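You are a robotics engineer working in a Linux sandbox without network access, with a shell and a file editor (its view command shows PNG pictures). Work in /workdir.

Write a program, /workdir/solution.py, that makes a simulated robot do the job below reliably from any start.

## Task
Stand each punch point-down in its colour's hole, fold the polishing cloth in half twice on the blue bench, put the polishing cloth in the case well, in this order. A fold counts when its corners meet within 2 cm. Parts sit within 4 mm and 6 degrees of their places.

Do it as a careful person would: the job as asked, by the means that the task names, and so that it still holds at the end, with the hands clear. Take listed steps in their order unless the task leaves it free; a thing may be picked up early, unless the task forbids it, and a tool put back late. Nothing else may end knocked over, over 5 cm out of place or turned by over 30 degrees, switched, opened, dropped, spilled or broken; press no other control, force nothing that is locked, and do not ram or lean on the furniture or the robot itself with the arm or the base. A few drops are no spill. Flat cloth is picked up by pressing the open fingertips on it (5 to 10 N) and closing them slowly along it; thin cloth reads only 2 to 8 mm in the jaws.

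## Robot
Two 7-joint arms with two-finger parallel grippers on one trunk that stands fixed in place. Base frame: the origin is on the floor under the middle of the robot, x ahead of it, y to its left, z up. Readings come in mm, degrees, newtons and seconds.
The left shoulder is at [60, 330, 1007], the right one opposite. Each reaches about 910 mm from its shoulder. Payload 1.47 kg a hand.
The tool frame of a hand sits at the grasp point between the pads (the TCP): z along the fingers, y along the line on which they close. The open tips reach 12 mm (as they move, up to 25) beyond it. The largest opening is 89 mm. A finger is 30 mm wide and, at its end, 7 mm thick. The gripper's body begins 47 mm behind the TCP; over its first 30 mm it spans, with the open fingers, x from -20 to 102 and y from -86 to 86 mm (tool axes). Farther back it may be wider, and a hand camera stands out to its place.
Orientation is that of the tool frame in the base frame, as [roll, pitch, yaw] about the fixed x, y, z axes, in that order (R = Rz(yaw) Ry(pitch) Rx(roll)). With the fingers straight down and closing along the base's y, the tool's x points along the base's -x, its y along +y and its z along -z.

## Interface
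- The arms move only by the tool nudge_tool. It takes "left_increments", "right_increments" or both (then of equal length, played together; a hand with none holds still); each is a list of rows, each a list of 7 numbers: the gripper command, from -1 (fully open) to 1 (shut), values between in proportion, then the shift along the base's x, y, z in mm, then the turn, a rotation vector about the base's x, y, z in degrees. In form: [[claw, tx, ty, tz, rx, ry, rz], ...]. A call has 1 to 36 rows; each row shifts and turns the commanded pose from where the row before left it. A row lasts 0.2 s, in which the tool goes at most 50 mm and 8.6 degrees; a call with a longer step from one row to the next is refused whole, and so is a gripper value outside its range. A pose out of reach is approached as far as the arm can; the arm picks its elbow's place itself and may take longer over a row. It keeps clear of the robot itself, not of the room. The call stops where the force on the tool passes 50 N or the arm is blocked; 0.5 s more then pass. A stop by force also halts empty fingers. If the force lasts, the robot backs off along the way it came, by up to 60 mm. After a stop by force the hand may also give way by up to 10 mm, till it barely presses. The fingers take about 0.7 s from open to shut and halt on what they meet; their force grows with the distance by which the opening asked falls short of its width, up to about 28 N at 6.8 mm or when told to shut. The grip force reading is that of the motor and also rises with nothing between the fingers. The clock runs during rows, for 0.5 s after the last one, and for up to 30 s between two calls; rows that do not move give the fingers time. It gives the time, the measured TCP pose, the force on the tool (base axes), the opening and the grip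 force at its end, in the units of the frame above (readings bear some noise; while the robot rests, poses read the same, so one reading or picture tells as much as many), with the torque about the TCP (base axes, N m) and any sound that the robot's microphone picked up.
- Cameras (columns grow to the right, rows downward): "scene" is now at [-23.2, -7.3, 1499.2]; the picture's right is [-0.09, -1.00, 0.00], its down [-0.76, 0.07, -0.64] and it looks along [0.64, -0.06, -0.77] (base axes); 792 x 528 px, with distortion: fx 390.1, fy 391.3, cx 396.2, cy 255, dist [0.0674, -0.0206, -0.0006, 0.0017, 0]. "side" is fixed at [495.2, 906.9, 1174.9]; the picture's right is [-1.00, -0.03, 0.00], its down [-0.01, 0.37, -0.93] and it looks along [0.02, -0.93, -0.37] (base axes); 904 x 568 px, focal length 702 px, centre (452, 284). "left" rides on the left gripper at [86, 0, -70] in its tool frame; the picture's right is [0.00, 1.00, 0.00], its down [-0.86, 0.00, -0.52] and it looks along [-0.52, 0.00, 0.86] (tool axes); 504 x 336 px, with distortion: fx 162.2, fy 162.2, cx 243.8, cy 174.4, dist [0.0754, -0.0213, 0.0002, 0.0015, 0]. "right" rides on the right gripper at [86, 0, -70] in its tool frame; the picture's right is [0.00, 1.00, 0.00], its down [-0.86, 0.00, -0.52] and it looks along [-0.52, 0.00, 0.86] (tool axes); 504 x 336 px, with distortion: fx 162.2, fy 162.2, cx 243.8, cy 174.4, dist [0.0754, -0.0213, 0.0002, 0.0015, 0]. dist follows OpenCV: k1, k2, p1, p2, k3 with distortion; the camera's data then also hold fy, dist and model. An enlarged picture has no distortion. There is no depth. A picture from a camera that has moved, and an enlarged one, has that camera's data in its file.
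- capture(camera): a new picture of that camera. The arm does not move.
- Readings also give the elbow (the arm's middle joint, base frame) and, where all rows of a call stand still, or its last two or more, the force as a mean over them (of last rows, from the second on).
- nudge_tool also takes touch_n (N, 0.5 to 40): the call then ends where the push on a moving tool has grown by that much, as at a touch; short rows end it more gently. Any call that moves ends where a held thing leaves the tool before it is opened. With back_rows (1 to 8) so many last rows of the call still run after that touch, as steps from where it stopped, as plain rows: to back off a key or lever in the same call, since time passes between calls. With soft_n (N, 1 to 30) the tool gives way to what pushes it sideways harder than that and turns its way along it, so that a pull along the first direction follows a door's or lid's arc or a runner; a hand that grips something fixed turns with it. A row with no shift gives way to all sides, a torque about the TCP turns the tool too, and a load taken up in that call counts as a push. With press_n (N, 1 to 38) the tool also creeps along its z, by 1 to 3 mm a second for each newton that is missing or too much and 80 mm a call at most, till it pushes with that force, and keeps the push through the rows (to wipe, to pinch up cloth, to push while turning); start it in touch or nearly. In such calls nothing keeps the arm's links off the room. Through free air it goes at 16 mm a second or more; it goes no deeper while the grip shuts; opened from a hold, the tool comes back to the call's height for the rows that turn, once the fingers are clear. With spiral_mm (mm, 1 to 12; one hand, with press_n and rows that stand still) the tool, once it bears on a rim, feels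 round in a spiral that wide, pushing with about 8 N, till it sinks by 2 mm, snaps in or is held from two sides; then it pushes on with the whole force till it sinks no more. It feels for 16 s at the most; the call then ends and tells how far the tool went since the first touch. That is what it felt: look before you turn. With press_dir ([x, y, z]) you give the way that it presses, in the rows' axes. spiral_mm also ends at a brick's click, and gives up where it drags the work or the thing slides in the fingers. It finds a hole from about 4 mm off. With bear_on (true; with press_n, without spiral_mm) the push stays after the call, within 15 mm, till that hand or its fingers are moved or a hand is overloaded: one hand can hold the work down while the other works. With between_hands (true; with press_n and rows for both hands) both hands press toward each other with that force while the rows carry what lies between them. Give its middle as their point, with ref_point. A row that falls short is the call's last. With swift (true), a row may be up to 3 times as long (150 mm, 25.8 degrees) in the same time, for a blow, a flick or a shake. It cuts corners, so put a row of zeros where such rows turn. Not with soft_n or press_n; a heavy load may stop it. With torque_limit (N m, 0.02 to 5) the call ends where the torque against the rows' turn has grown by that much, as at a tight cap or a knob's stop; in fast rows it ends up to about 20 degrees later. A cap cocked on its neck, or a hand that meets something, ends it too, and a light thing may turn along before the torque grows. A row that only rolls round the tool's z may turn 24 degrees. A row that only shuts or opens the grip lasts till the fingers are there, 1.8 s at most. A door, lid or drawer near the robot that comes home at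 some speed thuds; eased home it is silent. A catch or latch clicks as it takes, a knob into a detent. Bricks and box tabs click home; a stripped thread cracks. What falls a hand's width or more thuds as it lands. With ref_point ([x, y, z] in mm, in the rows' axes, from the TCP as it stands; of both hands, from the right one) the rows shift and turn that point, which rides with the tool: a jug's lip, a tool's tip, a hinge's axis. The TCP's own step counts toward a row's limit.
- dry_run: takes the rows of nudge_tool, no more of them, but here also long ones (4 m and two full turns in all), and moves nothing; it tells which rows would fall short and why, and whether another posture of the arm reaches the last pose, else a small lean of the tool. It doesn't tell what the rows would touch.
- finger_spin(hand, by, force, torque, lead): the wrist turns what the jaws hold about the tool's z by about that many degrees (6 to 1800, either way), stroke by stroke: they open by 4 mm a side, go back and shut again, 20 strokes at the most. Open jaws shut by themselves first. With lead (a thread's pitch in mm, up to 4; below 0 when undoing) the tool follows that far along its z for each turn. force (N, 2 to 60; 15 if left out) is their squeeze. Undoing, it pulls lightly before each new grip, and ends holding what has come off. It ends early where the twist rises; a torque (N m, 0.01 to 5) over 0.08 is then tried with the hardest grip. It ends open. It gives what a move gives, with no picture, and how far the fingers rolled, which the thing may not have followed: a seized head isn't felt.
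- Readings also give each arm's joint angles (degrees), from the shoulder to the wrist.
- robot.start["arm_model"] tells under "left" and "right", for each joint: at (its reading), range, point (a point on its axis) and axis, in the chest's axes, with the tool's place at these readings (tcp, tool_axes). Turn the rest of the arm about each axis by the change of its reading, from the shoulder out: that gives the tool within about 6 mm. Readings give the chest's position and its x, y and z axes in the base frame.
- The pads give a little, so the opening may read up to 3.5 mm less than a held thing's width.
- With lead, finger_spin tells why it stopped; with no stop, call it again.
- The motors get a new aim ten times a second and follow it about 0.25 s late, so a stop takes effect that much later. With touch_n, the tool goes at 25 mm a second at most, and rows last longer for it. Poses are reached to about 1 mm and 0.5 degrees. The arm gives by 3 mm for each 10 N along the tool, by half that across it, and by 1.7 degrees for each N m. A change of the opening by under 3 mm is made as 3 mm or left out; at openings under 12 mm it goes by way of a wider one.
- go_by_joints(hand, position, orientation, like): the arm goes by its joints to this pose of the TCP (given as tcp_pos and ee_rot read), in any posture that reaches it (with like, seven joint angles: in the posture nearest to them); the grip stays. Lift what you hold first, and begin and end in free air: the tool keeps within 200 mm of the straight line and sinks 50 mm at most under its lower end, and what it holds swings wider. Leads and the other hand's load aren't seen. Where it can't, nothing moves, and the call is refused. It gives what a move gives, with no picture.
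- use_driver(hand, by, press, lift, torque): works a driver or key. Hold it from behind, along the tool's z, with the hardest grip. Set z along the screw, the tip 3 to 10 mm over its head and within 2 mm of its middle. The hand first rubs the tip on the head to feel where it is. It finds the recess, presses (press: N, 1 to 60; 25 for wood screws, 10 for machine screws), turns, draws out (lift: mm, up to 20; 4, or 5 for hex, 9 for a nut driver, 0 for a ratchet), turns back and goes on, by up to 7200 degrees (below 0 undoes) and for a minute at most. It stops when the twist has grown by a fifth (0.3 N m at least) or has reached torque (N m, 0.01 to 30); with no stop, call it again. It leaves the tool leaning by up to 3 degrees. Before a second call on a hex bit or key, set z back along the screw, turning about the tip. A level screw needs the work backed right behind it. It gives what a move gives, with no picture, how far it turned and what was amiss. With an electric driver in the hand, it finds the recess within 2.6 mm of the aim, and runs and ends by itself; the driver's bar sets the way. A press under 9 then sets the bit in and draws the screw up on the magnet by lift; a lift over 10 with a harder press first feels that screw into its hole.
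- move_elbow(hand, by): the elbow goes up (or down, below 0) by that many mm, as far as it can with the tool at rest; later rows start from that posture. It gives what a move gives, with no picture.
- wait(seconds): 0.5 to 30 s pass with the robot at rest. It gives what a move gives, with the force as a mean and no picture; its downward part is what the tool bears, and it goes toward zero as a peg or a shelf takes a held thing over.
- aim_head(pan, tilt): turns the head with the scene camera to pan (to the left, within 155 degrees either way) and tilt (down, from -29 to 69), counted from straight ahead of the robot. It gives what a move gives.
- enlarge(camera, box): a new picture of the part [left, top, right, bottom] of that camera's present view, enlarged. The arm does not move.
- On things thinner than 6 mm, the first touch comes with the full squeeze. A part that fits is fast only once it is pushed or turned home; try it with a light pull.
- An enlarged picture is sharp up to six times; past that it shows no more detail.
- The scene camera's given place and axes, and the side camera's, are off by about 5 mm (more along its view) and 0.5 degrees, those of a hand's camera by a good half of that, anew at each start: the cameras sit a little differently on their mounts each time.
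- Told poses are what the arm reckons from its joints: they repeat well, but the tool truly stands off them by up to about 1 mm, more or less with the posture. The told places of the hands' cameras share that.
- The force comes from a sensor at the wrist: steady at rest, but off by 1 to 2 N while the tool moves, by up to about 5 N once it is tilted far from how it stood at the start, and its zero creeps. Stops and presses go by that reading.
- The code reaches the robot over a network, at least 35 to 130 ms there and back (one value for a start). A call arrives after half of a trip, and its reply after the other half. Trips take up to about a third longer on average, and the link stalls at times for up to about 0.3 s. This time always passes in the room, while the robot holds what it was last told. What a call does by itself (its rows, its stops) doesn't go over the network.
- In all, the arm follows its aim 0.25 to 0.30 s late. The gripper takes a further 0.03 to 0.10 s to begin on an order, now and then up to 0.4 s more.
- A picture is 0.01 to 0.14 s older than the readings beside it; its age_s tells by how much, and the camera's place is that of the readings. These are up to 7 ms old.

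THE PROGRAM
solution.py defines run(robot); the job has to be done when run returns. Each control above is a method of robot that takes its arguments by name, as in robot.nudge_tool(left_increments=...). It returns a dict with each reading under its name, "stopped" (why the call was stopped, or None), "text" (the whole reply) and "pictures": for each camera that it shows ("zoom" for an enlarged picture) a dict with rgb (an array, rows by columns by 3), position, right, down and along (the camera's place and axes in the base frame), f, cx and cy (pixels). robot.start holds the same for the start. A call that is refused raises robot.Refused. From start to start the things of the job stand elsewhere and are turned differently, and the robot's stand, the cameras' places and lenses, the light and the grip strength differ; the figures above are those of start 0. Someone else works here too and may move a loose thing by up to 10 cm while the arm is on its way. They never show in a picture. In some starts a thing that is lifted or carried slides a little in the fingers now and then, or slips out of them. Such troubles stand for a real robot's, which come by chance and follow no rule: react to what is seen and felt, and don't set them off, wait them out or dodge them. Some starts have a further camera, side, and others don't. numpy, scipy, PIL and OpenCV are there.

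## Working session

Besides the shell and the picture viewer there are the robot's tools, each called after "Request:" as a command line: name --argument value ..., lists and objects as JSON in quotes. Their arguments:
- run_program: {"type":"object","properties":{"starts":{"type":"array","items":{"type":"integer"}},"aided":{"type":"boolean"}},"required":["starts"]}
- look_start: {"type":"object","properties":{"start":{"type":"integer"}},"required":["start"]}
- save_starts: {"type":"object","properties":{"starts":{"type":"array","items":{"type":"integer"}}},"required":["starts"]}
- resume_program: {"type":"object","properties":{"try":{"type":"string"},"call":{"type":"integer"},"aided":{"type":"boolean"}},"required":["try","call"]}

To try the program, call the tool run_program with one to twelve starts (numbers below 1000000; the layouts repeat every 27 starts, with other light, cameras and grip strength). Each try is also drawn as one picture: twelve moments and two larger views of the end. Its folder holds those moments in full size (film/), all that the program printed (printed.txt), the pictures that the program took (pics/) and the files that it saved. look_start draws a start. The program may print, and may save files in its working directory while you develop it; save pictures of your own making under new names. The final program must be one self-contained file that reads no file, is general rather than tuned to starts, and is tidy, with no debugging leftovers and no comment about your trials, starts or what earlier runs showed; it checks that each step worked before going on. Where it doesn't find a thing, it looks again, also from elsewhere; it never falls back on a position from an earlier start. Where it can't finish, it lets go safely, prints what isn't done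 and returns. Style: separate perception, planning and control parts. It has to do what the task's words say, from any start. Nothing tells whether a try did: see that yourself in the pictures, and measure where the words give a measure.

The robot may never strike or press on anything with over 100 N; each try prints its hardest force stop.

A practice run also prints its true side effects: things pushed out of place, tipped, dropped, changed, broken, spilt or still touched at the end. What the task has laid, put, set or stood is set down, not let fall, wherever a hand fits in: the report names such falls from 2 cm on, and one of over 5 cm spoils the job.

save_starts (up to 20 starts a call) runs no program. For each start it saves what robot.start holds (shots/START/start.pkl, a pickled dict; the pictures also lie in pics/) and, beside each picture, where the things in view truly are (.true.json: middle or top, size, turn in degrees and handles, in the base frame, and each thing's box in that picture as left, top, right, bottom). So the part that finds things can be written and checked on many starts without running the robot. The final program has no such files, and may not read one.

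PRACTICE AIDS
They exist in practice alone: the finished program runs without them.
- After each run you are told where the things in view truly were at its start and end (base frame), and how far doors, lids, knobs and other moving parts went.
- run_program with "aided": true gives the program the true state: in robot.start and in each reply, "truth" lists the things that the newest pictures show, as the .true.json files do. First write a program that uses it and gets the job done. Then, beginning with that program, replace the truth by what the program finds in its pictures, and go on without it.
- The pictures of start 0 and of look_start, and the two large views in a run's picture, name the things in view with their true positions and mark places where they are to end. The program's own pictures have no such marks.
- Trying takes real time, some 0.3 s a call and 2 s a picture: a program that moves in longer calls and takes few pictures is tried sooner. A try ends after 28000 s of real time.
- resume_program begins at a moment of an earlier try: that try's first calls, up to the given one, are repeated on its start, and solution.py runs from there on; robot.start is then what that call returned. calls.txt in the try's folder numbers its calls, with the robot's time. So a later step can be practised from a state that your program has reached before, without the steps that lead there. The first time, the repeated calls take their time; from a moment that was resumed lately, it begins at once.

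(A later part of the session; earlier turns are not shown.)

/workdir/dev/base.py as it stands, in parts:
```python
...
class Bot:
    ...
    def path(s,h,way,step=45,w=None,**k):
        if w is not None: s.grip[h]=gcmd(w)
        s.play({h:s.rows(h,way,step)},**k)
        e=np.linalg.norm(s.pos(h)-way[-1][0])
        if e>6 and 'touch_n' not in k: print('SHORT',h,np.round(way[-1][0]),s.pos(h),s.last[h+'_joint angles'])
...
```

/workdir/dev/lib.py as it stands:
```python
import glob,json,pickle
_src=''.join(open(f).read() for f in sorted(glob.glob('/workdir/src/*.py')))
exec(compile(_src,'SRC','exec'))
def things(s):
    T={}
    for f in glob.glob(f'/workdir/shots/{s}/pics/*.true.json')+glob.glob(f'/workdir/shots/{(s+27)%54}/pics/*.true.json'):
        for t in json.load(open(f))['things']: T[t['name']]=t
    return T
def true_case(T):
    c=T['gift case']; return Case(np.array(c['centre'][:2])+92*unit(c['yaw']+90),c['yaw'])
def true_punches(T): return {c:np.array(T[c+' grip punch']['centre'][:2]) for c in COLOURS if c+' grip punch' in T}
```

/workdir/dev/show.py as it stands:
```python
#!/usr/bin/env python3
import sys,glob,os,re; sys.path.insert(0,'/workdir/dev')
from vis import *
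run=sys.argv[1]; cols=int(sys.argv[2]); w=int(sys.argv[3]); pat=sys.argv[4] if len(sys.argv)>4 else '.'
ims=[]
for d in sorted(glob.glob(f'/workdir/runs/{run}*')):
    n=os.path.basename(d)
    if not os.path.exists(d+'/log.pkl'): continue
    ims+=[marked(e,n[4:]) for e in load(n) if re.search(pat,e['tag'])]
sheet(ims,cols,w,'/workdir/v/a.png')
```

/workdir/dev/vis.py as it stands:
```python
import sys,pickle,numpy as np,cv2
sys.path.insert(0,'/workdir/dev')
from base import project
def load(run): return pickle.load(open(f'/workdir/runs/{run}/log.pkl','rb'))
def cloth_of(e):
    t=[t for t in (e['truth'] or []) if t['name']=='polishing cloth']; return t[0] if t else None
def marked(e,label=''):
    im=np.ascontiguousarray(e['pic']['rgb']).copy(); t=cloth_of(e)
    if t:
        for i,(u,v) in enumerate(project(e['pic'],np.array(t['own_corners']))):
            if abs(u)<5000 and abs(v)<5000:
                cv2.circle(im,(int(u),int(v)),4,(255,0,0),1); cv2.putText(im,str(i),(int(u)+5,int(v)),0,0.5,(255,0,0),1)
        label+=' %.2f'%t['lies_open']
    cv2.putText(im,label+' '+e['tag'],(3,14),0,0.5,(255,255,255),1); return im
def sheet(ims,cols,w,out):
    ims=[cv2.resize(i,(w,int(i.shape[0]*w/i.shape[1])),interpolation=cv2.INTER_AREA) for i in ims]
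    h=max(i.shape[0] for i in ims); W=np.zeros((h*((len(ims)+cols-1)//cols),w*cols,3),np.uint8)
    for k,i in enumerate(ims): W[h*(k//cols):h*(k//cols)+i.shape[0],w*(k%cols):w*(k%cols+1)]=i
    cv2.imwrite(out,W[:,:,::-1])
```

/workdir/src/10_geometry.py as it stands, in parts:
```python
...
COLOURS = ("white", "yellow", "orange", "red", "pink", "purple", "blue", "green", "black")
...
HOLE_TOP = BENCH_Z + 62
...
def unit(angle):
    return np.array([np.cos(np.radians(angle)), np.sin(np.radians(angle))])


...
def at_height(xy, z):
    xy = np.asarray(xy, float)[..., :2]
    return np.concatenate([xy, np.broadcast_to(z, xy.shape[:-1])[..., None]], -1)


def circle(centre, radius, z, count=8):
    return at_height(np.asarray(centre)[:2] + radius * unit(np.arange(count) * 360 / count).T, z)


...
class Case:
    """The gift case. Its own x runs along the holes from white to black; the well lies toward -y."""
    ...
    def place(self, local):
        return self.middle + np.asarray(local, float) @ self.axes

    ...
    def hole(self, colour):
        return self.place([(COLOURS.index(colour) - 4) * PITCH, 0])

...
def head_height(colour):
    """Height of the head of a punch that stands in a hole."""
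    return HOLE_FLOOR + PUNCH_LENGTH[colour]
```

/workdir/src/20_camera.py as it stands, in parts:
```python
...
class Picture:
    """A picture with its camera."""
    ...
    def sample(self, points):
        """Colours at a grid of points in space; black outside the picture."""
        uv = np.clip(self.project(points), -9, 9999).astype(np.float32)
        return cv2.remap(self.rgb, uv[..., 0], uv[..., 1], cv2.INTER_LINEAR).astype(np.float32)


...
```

Request:
run_program --starts '[0,5,20]' --aided true

```text
start 0: the program ran to its end; ended at 76 s after 51 calls; force stops 0; side effects: none; picture: runs/022_start0/film.png
truly, at the start (base frame, mm): gift case middle [584.0, 55.0, 771.0], turned -21.0 degrees; white grip punch middle [702.0, -238.0, 802.0], turned -95.0 degrees; yellow grip punch middle [579.0, -226.0, 804.0], turned -95.0 degrees; orange grip punch middle [764.0, -243.0, 806.0], turned -95.0 degrees; red grip punch middle [641.0, -232.0, 808.0], turned -95.0 degrees; pink grip punch middle [795.0, -246.0, 810.0], turned -95.0 degrees; purple grip punch middle [548.0, -223.0, 812.0], turned -95.0 degrees; blue grip punch middle [672.0, -235.0, 814.0], turned -95.0 degrees; green grip punch middle [734.0, -241.0, 816.0], turned -95.0 degrees; black grip punch middle [610.0, -229.0, 818.0], turned -95.0 degrees; polishing cloth middle [578.0, 357.0, 756.0], its own corners [[617.0, 404.0, 741.0], [651.0, 302.0, 760.0], [620.0, 237.0, 741.0], [488.0, 411.0, 741.0]], 36% lying open; blue bench top [755.0, 150.0, 740.0], turned -90.0 degrees; case well top [577.0, 37.0, 746.0], turned -21.0 degrees
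truly, at the end (base frame, mm): gift case middle [584.0, 55.0, 771.0], turned -21.0 degrees; white grip punch middle [703.0, -238.0, 802.0], turned -95.0 degrees; yellow grip punch middle [579.0, -226.0, 804.0], turned -95.0 degrees; orange grip punch middle [764.0, -243.0, 806.0], turned -95.0 degrees; red grip punch middle [641.0, -232.0, 808.0], turned -95.0 degrees; pink grip punch middle [795.0, -246.0, 810.0], turned -95.0 degrees; purple grip punch middle [548.0, -223.0, 812.0], turned -95.0 degrees; blue grip punch middle [676.0, 120.0, 814.0], turned -96.0 degrees; green grip punch middle [705.0, 108.0, 816.0], turned -73.0 degrees; black grip punch middle [734.0, 97.0, 818.0], turned -69.0 degrees; polishing cloth middle [578.0, 357.0, 756.0], its own corners [[617.0, 404.0, 741.0], [651.0, 302.0, 760.0], [620.0, 237.0, 741.0], [488.0, 411.0, 741.0]], 36% lying open; blue bench top [755.0, 150.0, 740.0], turned -90.0 degrees; case well top [577.0, 37.0, 746.0], turned -21.0 degrees; tempering block middle [672.0, -235.0, 771.0], turned -5.0 degrees
 0.0] w 88.8 0.0
cal #11 18.5 r [589.8, 119.2, 968.9] F [0.1, 0.6, 1.0] w 88.8 0.1
cal #13 21.4 r [590.4, 48.8, 964.0] F [-0.1, 0.0, -0.3] w 88.8 0.0
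black Hold(pitch=30, offset=-6, depth=34) 4.6801060821931575 31.5
down #17 27.7 r [603.0, -231.1, 880.4] F [-0.1, 0.6, 0.1] w 29.6 0.1
grip #18 29.3 r [602.8, -230.3, 879.9] F [0.0, 0.9, 0.4] w 11.6 28.0
lift #19 31.3 r [602.9, -229.8, 953.0] F [-0.2, 0.5, -1.0] w 11.6 27.7
over #20 34.3 r [727.2, 91.2, 946.8] F [0.0, 0.5, -0.4] w 11.6 28.0
{'name': 'black grip punch', 'centre': [734.0, 95.0, 885.0], 'size': [12.0, 12.0, 144.0], 'yaw': -69.0, 'tilt': 1, 'foot_top_z': [813.0, 957.0]}
in #24 37.9 r [726.7, 93.1, 879.9] F [0.3, 1.8, 2.3] w 11.6 27.9
None [726.50627045  92.63552362 880.65063509]
{'name': 'black grip punch', 'centre': [734.0, 97.0, 818.0], 'size': [12.0, 12.0, 144.0], 'yaw': -69.0, 'tilt': 0, 'foot_top_z': [746.0, 890.0]} [732.73382424  96.45177349]
green Hold(pitch=25, offset=0, depth=34) -5.319893917806846 16.5
down #30 46.2 r [723.9, -239.6, 874.5] F [0.0, 0.3, 0.3] w 30.0 0.0
grip #31 47.2 r [723.9, -239.6, 874.4] F [-0.2, 0.3, 0.4] w 12.0 27.6
lift #32 48.5 r [723.5, -240.5, 946.8] F [0.1, 0.3, -1.0] w 12.0 27.5
over #33 51.5 r [693.7, 104.9, 941.4] F [-0.1, 0.6, -0.6] w 12.0 28.1
{'name': 'green grip punch', 'centre': [703.0, 107.0, 883.0], 'size': [12.0, 12.0, 140.0], 'yaw': -73.0, 'tilt': 0, 'foot_top_z': [813.0, 953.0]}
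in #36 55.0 r [694.1, 104.8, 874.6] F [-0.2, 1.6, 3.6] w 12.0 27.9
None [693.66246278 104.56042815 874.65769468]
{'name': 'green grip punch', 'centre': [704.0, 108.0, 816.0], 'size': [12.0, 12.0, 140.0], 'yaw': -73.0, 'tilt': 1, 'foot_top_z': [746.0, 886.0]} [703.79283102 107.56117993]
blue Hold(pitch=30, offset=-6, depth=34) -5.319893917806844 -6.0
down #42 63.8 r [665.1, -234.1, 872.4] F [-0.2, 0.4, 0.4] w 30.0 0.1
grip #43 65.0 r [665.1, -234.0, 872.6] F [-0.1, 0.6, 0.4] w 12.0 27.6
lift #44 66.2 r [664.8, -233.9, 944.9] F [-0.1, 0.5, -1.1] w 12.0 28.2
over #45 69.2 r [667.6, 118.2, 939.5] F [-0.1, 0.7, -0.8] w 12.0 27.6
{'name': 'blue grip punch', 'centre': [675.0, 117.0, 881.0], 'size': [12.0, 12.0, 136.0], 'yaw': -96.0, 'tilt': 0, 'foot_top_z': [813.0, 949.0]}
in #48 72.7 r [668.2, 119.8, 872.8] F [2.4, 2.1, 1.9] w 12.0 27.6
None [667.58800146 119.43404633 872.65063509]
{'name': 'blue grip punch', 'centre': [676.0, 120.0, 814.0], 'size': [12.0, 12.0, 136.0], 'yaw': -96.0, 'tilt': 0, 'foot_top_z': [746.0, 882.0]} [674.8518378  118.67058637]
sim 75.5 real 132 calls 51

start 5: the program ran to its end; ended at 70 s after 51 calls; force stops 0; side effects: none; picture: runs/022_start5/film.png
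truly, at the start (base frame, mm): gift case middle [673.0, -53.0, 771.0], turned -103.0 degrees; white grip punch middle [599.0, -333.0, 802.0], turned -103.0 degrees; yellow grip punch middle [478.0, -305.0, 804.0], turned -103.0 degrees; orange grip punch middle [659.0, -347.0, 806.0], turned -103.0 degrees; red grip punch middle [539.0, -319.0, 808.0], turned -103.0 degrees; pink grip punch middle [690.0, -354.0, 810.0], turned -103.0 degrees; purple grip punch middle [448.0, -298.0, 812.0], turned -103.0 degrees; blue grip punch middle [569.0, -326.0, 814.0], turned -103.0 degrees; green grip punch middle [629.0, -340.0, 816.0], turned -103.0 degrees; black grip punch middle [508.0, -312.0, 818.0], turned -103.0 degrees; polishing cloth middle [555.0, 295.0, 756.0], its own corners [[577.0, 334.0, 741.0], [636.0, 249.0, 757.0], [625.0, 195.0, 741.0], [484.0, 318.0, 742.0]], 35% lying open; blue bench top [805.0, 100.0, 740.0], turned -90.0 degrees; case well top [655.0, -49.0, 746.0], turned -103.0 degrees
truly, at the end (base frame, mm): gift case middle [673.0, -53.0, 771.0], turned -103.0 degrees; white grip punch middle [599.0, -333.0, 802.0], turned -103.0 degrees; yellow grip punch middle [478.0, -305.0, 804.0], turned -103.0 degrees; orange grip punch middle [659.0, -347.0, 806.0], turned -103.0 degrees; red grip punch middle [539.0, -319.0, 808.0], turned -103.0 degrees; pink grip punch middle [690.0, -354.0, 810.0], turned -103.0 degrees; purple grip punch middle [448.0, -298.0, 812.0], turned -103.0 degrees; blue grip punch middle [750.0, -135.0, 814.0], turned -35.0 degrees; green grip punch middle [744.0, -165.0, 816.0], turned -21.0 degrees; black grip punch middle [508.0, -312.0, 818.0], turned -108.0 degrees; polishing cloth middle [555.0, 295.0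, 756.0], its own corners [[577.0, 334.0, 741.0], [636.0, 249.0, 757.0], [625.0, 195.0, 741.0], [484.0, 318.0, 742.0]], 35% lying open; blue bench top [805.0, 100.0, 740.0], turned -90.0 degrees; case well top [654.0, -49.0, 746.0], turned -103.0 degrees; tempering block middle [569.0, -326.0, 771.0], turned -13.0 degrees
880.8] F [0.0, 0.1, 0.0] w 11.7 22.5
STOPPED 19 27.4 stopped in row 3 (right hand): the held thing left the tool; the commanded pose is now the measured one
lift #19 27.4 r [505.8, -312.5, 952.6] F [0.1, -0.1, -0.1] w 0.0 18.5
over #20 30.0 r [732.4, -194.5, 948.7] F [-0.1, -0.1, -0.1] w 0.0 18.4
{'name': 'black grip punch', 'centre': [508.0, -312.0, 818.0], 'size': [12.0, 12.0, 144.0], 'yaw': -108.0, 'tilt': 0, 'foot_top_z': [746.0, 890.0]}
in #24 34.4 r [732.6, -195.3, 875.5] F [-0.1, -0.1, 0.1] w 0.0 18.9
None [ 732.59910387 -194.8770062   880.90486745]
{'name': 'black grip punch', 'centre': [508.0, -312.0, 818.0], 'size': [12.0, 12.0, 144.0], 'yaw': -108.0, 'tilt': 0, 'foot_top_z': [746.0, 890.0]} [ 734.74811522 -194.51738503]
green Hold(pitch=15, offset=-6, depth=34) -13.029194807943746 69.5
down #30 41.0 r [627.8, -338.7, 876.7] F [-0.1, -0.1, 0.2] w 30.0 0.1
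grip #31 42.2 r [627.8, -338.9, 876.7] F [-0.1, -0.5, 0.1] w 12.1 23.2
lift #32 43.4 r [628.1, -338.8, 949.5] F [0.0, -0.1, -1.3] w 12.1 23.1
over #33 46.6 r [742.2, -165.3, 946.1] F [0.4, 0.5, 0.9] w 12.1 23.0
{'name': 'green grip punch', 'centre': [743.0, -163.0, 884.0], 'size': [12.0, 12.0, 140.0], 'yaw': -21.0, 'tilt': 1, 'foot_top_z': [814.0, 954.0]}
in #36 50.4 r [742.1, -165.5, 876.7] F [1.1, -0.1, 0.9] w 12.1 22.6
stopped in row 2 (right hand): the force on the tool changed by as much as was asked; the commanded pose now lies on the row's line, as far along as the tool got [ 741.48523553 -164.94409291  877.70105993]
{'name': 'green grip punch', 'centre': [744.0, -165.0, 816.0], 'size': [12.0, 12.0, 140.0], 'yaw': -21.0, 'tilt': 0, 'foot_top_z': [746.0, 886.0]} [ 741.72159791 -164.31191302]
blue Hold(pitch=15, offset=-11, depth=34) -13.02919480794374 54.5
down #42 59.2 r [573.5, -327.3, 875.3] F [-0.4, 0.0, 0.1] w 30.0 0.2
grip #43 60.2 r [573.4, -327.3, 875.3] F [-0.3, -0.1, 0.2] w 12.1 22.3
lift #44 61.4 r [572.6, -326.5, 946.8] F [-0.2, 0.1, -0.9] w 12.1 23.3
over #45 64.3 r [751.3, -129.2, 941.8] F [-0.5, 0.1, -1.1] w 12.1 22.8
{'name': 'blue grip punch', 'centre': [749.0, -136.0, 879.0], 'size': [12.0, 12.0, 136.0], 'yaw': -35.0, 'tilt': 0, 'foot_top_z': [811.0, 947.0]}
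in #48 67.8 r [751.9, -131.6, 875.8] F [0.7, 1.1, 4.2] w 12.1 23.2
None [ 751.10773178 -130.72402879  874.99515515]
{'name': 'blue grip punch', 'centre': [750.0, -135.0, 814.0], 'size': [12.0, 12.0, 136.0], 'yaw': -35.0, 'tilt': 1, 'foot_top_z': [746.0, 882.0]} [ 748.69508059 -134.10644102]
sim 70.2 real 124 calls 51

start 20: the program ran to its end; ended at 69 s after 51 calls; force stops 0; side effects: none; picture: runs/022_start20/film.png
truly, at the start (base frame, mm): gift case middle [682.0, 99.0, 771.0], turned 179.0 degrees; white grip punch middle [699.0, -288.0, 802.0], turned -74.0 degrees; yellow grip punch middle [580.0, -322.0, 804.0], turned -74.0 degrees; orange grip punch middle [759.0, -270.0, 806.0], turned -74.0 degrees; red grip punch middle [640.0, -305.0, 808.0], turned -74.0 degrees; pink grip punch middle [789.0, -262.0, 810.0], turned -74.0 degrees; purple grip punch middle [551.0, -331.0, 812.0], turned -74.0 degrees; blue grip punch middle [670.0, -296.0, 814.0], turned -74.0 degrees; green grip punch middle [729.0, -279.0, 816.0], turned -74.0 degrees; black grip punch middle [610.0, -313.0, 818.0], turned -74.0 degrees; polishing cloth middle [476.0, 340.0, 757.0], its own corners [[487.0, 404.0, 741.0], [545.0, 340.0, 775.0], [561.0, 267.0, 741.0], [382.0, 345.0, 741.0]], 34% lying open; blue bench top [755.0, 150.0, 740.0], turned -90.0 degrees; case well top [682.0, 118.0, 746.0], turned 179.0 degrees
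truly, at the end (base frame, mm): gift case middle [682.0, 99.0, 771.0], turned 179.0 degrees; white grip punch middle [699.0, -288.0, 802.0], turned -74.0 degrees; yellow grip punch middle [580.0, -322.0, 804.0], turned -74.0 degrees; orange grip punch middle [759.0, -270.0, 806.0], turned -74.0 degrees; red grip punch middle [640.0, -305.0, 808.0], turned -74.0 degrees; pink grip punch middle [789.0, -262.0, 810.0], turned -74.0 degrees; purple grip punch middle [551.0, -331.0, 812.0], turned -74.0 degrees; blue grip punch middle [619.0, 6.0, 814.0], turned -58.0 degrees; green grip punch middle [587.0, 7.0, 816.0], turned -73.0 degrees; black grip punch middle [556.0, 7.0, 818.0], turned -32.0 degrees; polishing cloth middle [476.0, 340.0, 757.0], its own corners [[487.0, 404.0, 741.0], [545.0, 340.0, 775.0], [561.0, 267.0, 741.0], [382.0, 345.0, 741.0]], 34% lying open; blue bench top [755.0, 150.0, 740.0], turned -90.0 degrees; case well top [682.0, 118.0, 746.0], turned 179.0 degrees; tempering block middle [670.0, -296.0, 771.0], turned 16.0 degrees
, 947.2] F [0.4, 0.0, -0.7] w 11.7 28.3
{'name': 'black grip punch', 'centre': [558.0, 10.0, 884.0], 'size': [12.0, 12.0, 144.0], 'yaw': -44.0, 'tilt': 1, 'foot_top_z': [812.0, 956.0]}
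in #24 32.1 r [556.9, 9.3, 935.8] F [-0.1, 0.0, -0.9] w 11.7 28.1
stopped in row 1 (right hand): the force on the tool changed by as much as was asked; the commanded pose now lies on the row's line, as far along as the tool got [556.41326441   9.17811044 881.        ]
{'name': 'black grip punch', 'centre': [556.0, 7.0, 818.0], 'size': [12.0, 12.0, 144.0], 'yaw': -32.0, 'tilt': 0, 'foot_top_z': [746.0, 890.0]} [556.41326441   9.17811044]
green Hold(pitch=5, offset=0, depth=34) 6.167717654641638 366.5
down #30 39.6 r [726.4, -278.6, 876.6] F [0.1, -0.1, 0.5] w 29.9 0.1
grip #31 40.8 r [726.4, -278.5, 877.6] F [0.1, 0.0, 0.3] w 11.7 28.0
lift #32 42.1 r [726.7, -279.2, 947.3] F [-0.4, 0.3, -1.2] w 11.7 27.8
over #33 44.9 r [585.1, 7.9, 943.6] F [-0.1, 0.1, -0.6] w 11.7 27.6
{'name': 'green grip punch', 'centre': [588.0, 8.0, 882.0], 'size': [12.0, 12.0, 140.0], 'yaw': -73.0, 'tilt': 0, 'foot_top_z': [812.0, 952.0]}
in #36 48.8 r [585.2, 7.5, 877.7] F [-0.4, -0.6, 0.6] w 11.7 27.6
stopped in row 2 (right hand): the force on the tool changed by as much as was asked; the commanded pose now lies on the row's line, as far along as the tool got [585.24365563   8.39042809 876.90486745]
{'name': 'green grip punch', 'centre': [587.0, 7.0, 816.0], 'size': [12.0, 12.0, 140.0], 'yaw': -73.0, 'tilt': 0, 'foot_top_z': [746.0, 886.0]} [587.40854296   8.63708584]
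blue Hold(pitch=0, offset=0, depth=34) 6.167717654641649 381.5
down #42 57.9 r [670.3, -296.0, 873.2] F [-0.1, 0.0, 0.2] w 29.9 0.1
grip #43 59.9 r [670.3, -296.5, 873.5] F [-0.4, 0.9, 2.0] w 11.7 27.6
lift #44 61.3 r [669.9, -296.2, 944.5] F [0.1, 0.5, -0.5] w 11.7 27.8
over #45 63.3 r [619.3, 7.9, 938.7] F [0.3, 0.0, -0.3] w 11.7 27.6
{'name': 'blue grip punch', 'centre': [618.0, 9.0, 879.0], 'size': [12.0, 12.0, 136.0], 'yaw': -58.0, 'tilt': 1, 'foot_top_z': [811.0, 947.0]}
in #48 67.2 r [617.6, 7.5, 873.6] F [0.0, -1.7, 0.5] w 11.7 27.7
stopped in row 2 (right hand): the force on the tool changed by as much as was asked; the commanded pose now lies on the row's line, as far along as the tool got [618.40382151   8.09606124 873.        ]
{'name': 'blue grip punch', 'centre': [619.0, 6.0, 814.0], 'size': [12.0, 12.0, 136.0], 'yaw': -58.0, 'tilt': 0, 'foot_top_z': [746.0, 882.0]} [618.40382151   8.09606124]
sim 69.2 real 118 calls 51
```

```bash
cd /workdir; sed -i "s/if t:$/if t and 'own_corners' in t:/" dev/vis.py; python dev/show.py 022_start0 4 480; cp v/a.png v/b.png; python dev/show.py 022_start20 4 480; cat runs/022_start5/printed.txt | head -12;  head -12 runs/022_start20/printed.txt
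```

```text
cal #9 13.1 r [658.9, -54.7, 961.9] F [-0.2, 0.3, -0.1] w 88.9 0.1
cal #11 16.0 r [730.7, -85.8, 970.3] F [0.3, 0.3, -0.1] w 88.9 0.0
cal #13 19.6 r [695.6, -152.8, 961.2] F [0.1, 0.1, 0.0] w 88.9 0.0
black Hold(pitch=5, offset=0, depth=34) -3.0291948079437425 9.5
down #17 25.0 r [505.0, -311.2, 880.4] F [-0.4, -0.2, 0.0] w 29.6 0.1
grip #18 26.2 r [505.1, -311.1, 880.8] F [0.0, 0.1, 0.0] w 11.7 22.5
STOPPED 19 27.4 stopped in row 3 (right hand): the held thing left the tool; the commanded pose is now the measured one
lift #19 27.4 r [505.8, -312.5, 952.6] F [0.1, -0.1, -0.1] w 0.0 18.5
over #20 30.0 r [732.4, -194.5, 948.7] F [-0.1, -0.1, -0.1] w 0.0 18.4
{'name': 'black grip punch', 'centre': [508.0, -312.0, 818.0], 'size': [12.0, 12.0, 144.0], 'yaw': -108.0, 'tilt': 0, 'foot_top_z': [746.0, 890.0]}
in #24 34.4 r [732.6, -195.3, 875.5] F [-0.1, -0.1, 0.1] w 0.0 18.9
None [ 732.59910387 -194.8770062   880.90486745]
cal #9 13.8 r [610.7, 27.5, 963.6] F [0.2, 0.2, -0.3] w 88.9 0.0
cal #11 16.8 r [650.4, -8.9, 967.6] F [0.1, -0.2, 0.0] w 88.9 0.1
cal #13 19.7 r [661.4, -63.0, 963.3] F [-0.1, -0.1, 0.1] w 88.9 0.0
black Hold(pitch=0, offset=0, depth=34) 6.1677176546416455 396.5
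down #17 26.0 r [610.3, -312.8, 881.1] F [-0.2, -0.1, 0.2] w 29.6 0.0
grip #18 27.0 r [610.3, -312.8, 881.2] F [-0.3, -0.1, 0.3] w 11.7 27.9
lift #19 28.3 r [609.1, -313.5, 952.2] F [0.0, -0.2, -1.3] w 11.7 27.5
over #20 30.3 r [557.9, 10.0, 947.2] F [0.4, 0.0, -0.7] w 11.7 28.3
{'name': 'black grip punch', 'centre': [558.0, 10.0, 884.0], 'size': [12.0, 12.0, 144.0], 'yaw': -44.0, 'tilt': 1, 'foot_top_z': [812.0, 956.0]}
in #24 32.1 r [556.9, 9.3, 935.8] F [-0.1, 0.0, -0.9] w 11.7 28.1
stopped in row 1 (right hand): the force on the tool changed by as much as was asked; the commanded pose now lies on the row's line, as far along as the tool got [556.41326441   9.17811044 881.        ]
{'name': 'black grip punch', 'centre': [556.0, 7.0, 818.0], 'size': [12.0, 12.0, 144.0], 'yaw': -32.0, 'tilt': 0, 'foot_top_z': [746.0, 890.0]} [556.41326441   9.17811044]
```

View /workdir/v/b.png

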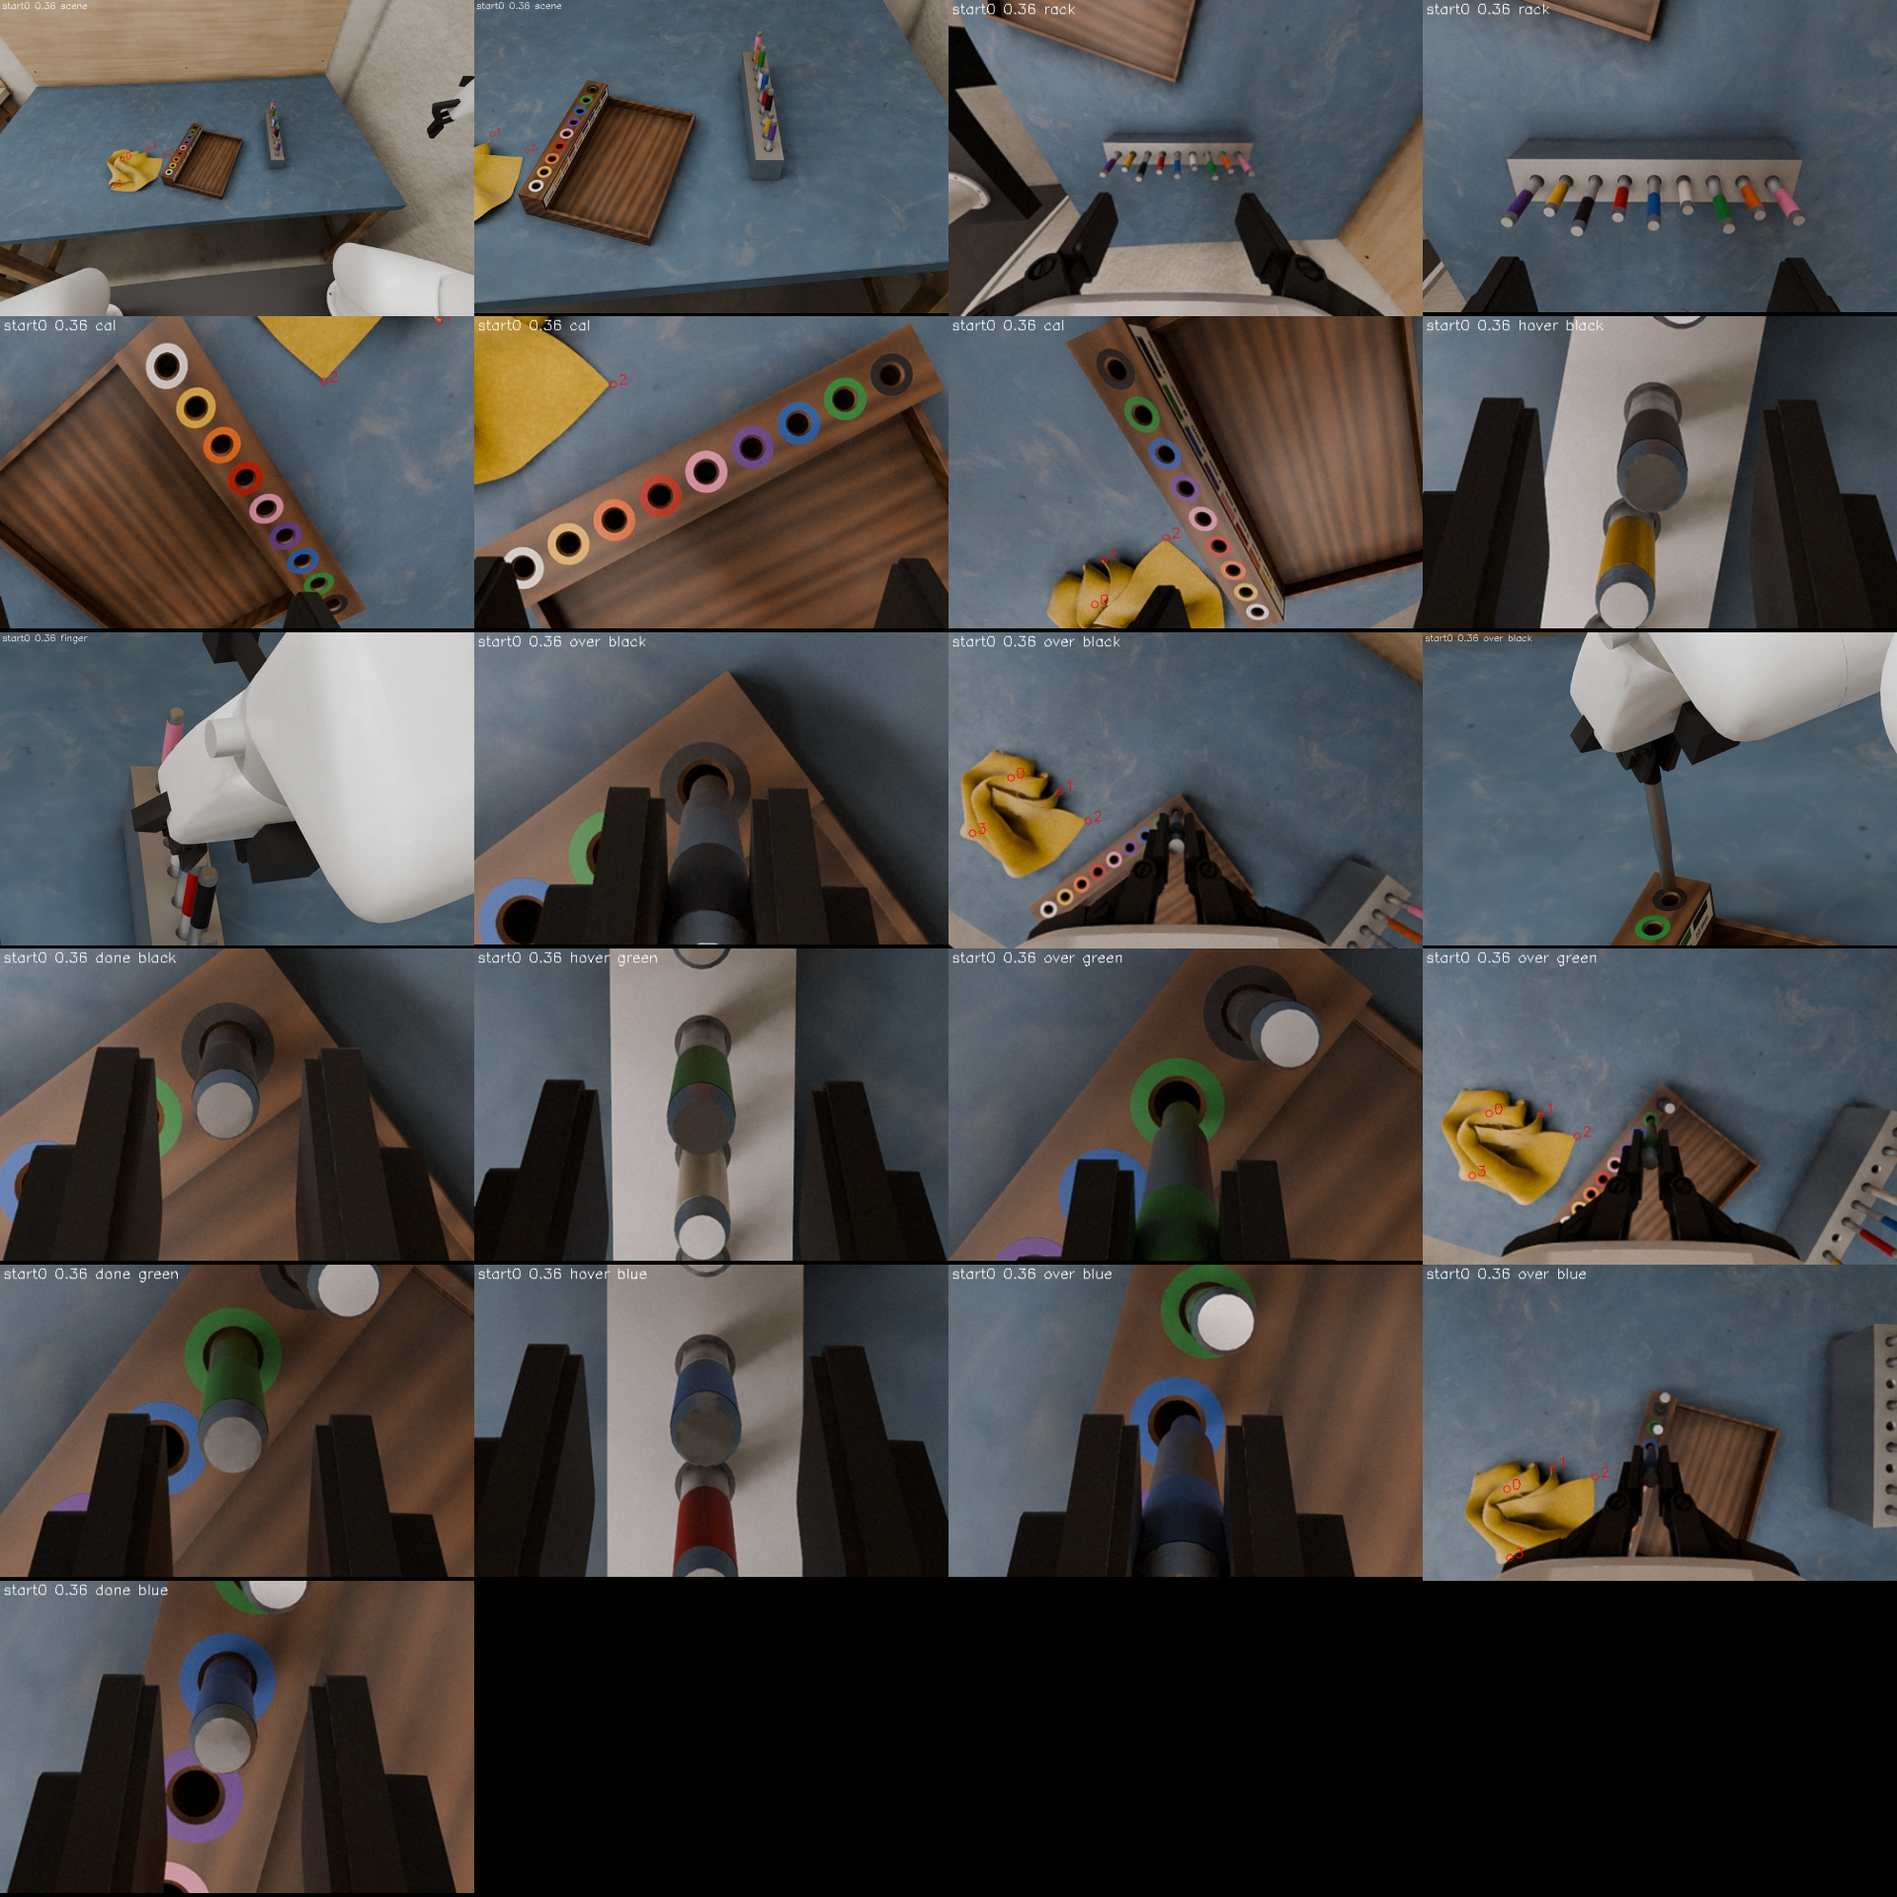

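View /workdir/v/a.png

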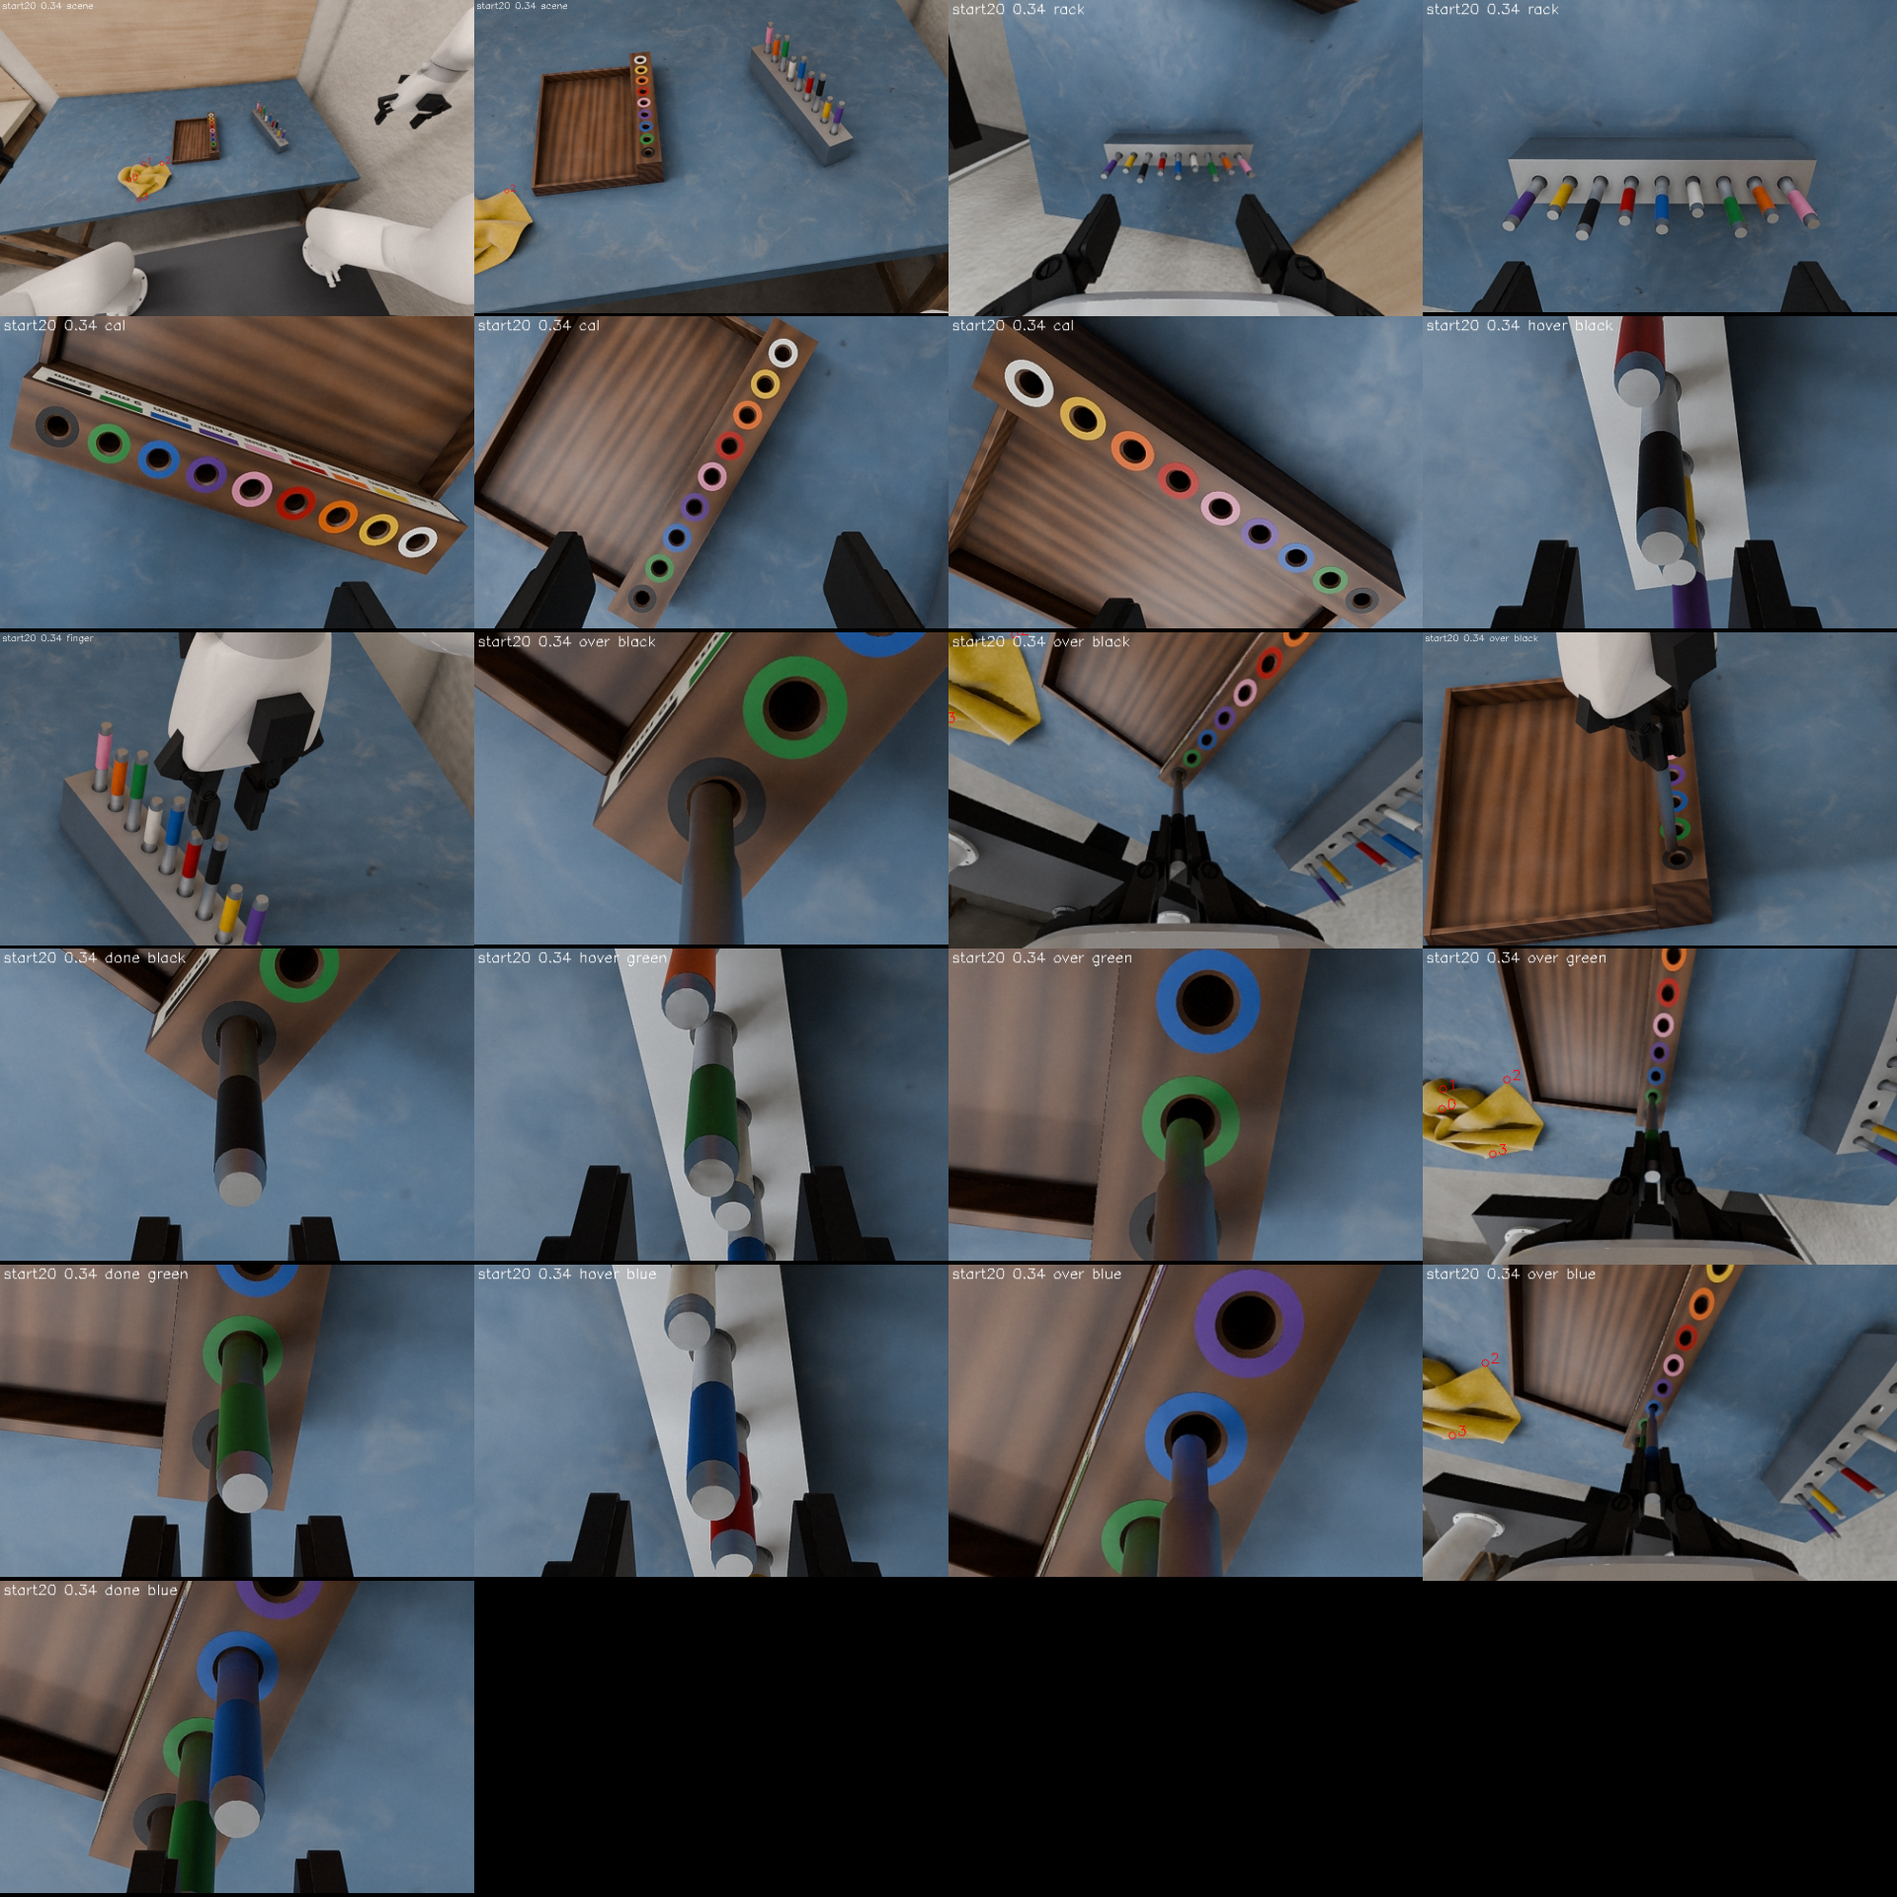

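```bash
cd /workdir; python - <<'E'
import sys; sys.path.insert(0,'/workdir/dev')
from lib import *
import pickle
def tcase(e):
    T={t['name']:t for t in e['truth']}; c=T['gift case']; return Case(np.array(c['centre'][:2])+93.5*unit(c['yaw']+90),c['yaw'])
rows=[]
for s in (0,5,20):
    L=pickle.load(open(f'runs/022_start{s}/log.pkl','rb'))
    for e in L:
        if e['tag']=='cal':
            p=Picture(e['pic']); c=tcase(e); g=np.stack(np.meshgrid(np.arange(-160,160,.25),np.arange(30,-30,-.25)),-1)
            rows.append(p.sample(at_height(c.place(g),HOLE_TOP)).astype(np.uint8))
            print(s,[p.sample(circle(c.hole(k),10.7,HOLE_TOP,24)[None])[0].mean(0).round().astype(int).tolist() for k in COLOURS])
    e=[e for e in L if e['tag']=='rack'][1]; p=Picture(e['pic']); T={t['name']:t for t in e['truth']}; P=true_punches(T)
    print('  sleeves',[p.sample(at_height(np.tile(P[k],(9,1)),head_height(k)-np.linspace(28,48,9))[None])[0].mean(0).round().astype(int).tolist() for k in COLOURS])
cv2.imwrite('v/a.png',np.vstack(rows[:5])[:,:,::-1])
E
```

```text
0 [[202, 190, 185], [205, 158, 74], [210, 101, 31], [171, 28, 3], [197, 130, 144], [94, 56, 126], [34, 88, 153], [53, 117, 47], [39, 28, 20]]
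0 [[143, 126, 116], [182, 145, 103], [192, 116, 84], [171, 67, 52], [200, 141, 151], [110, 75, 135], [48, 94, 157], [59, 131, 57], [44, 38, 34]]
0 [[173, 158, 150], [183, 149, 108], [192, 125, 100], [178, 97, 86], [197, 151, 158], [122, 93, 136], [71, 99, 148], [65, 118, 58], [45, 38, 33]]
  sleeves [[162, 150, 139], [107, 69, 2], [164, 63, 2], [96, 6, 1], [165, 88, 107], [36, 17, 42], [4, 46, 90], [12, 77, 24], [13, 10, 9]]
5 [[146, 130, 118], [158, 120, 61], [170, 91, 46], [152, 45, 22], [167, 117, 122], [88, 58, 101], [44, 70, 110], [50, 91, 43], [45, 34, 28]]
5 [[122, 101, 89], [128, 99, 73], [130, 85, 65], [118, 61, 49], [122, 84, 80], [86, 59, 78], [65, 73, 96], [71, 92, 52], [42, 35, 32]]
5 [[129, 108, 95], [131, 101, 73], [133, 89, 68], [126, 75, 62], [131, 98, 92], [105, 80, 90], [87, 81, 91], [82, 84, 58], [72, 56, 47]]
  sleeves [[153, 145, 136], [77, 55, 19], [173, 70, 1], [70, 16, 12], [176, 110, 128], [44, 36, 50], [8, 47, 88], [12, 91, 37], [15, 13, 13]]
20 [[165, 156, 150], [166, 129, 53], [168, 86, 24], [137, 37, 20], [157, 108, 116], [88, 61, 103], [61, 87, 129], [77, 114, 69], [76, 67, 63]]
20 [[183, 176, 170], [191, 154, 77], [196, 111, 64], [166, 59, 49], [183, 134, 147], [101, 79, 129], [90, 114, 158], [102, 136, 98], [88, 81, 79]]
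20 [[166, 157, 150], [169, 134, 69], [173, 102, 68], [157, 83, 76], [169, 135, 140], [127, 110, 136], [110, 117, 140], [109, 122, 96], [99, 87, 83]]
  sleeves [[166, 166, 165], [162, 123, 3], [168, 70, 2], [129, 6, 1], [174, 110, 137], [55, 36, 94], [5, 69, 135], [9, 93, 40], [18, 18, 20]]
```

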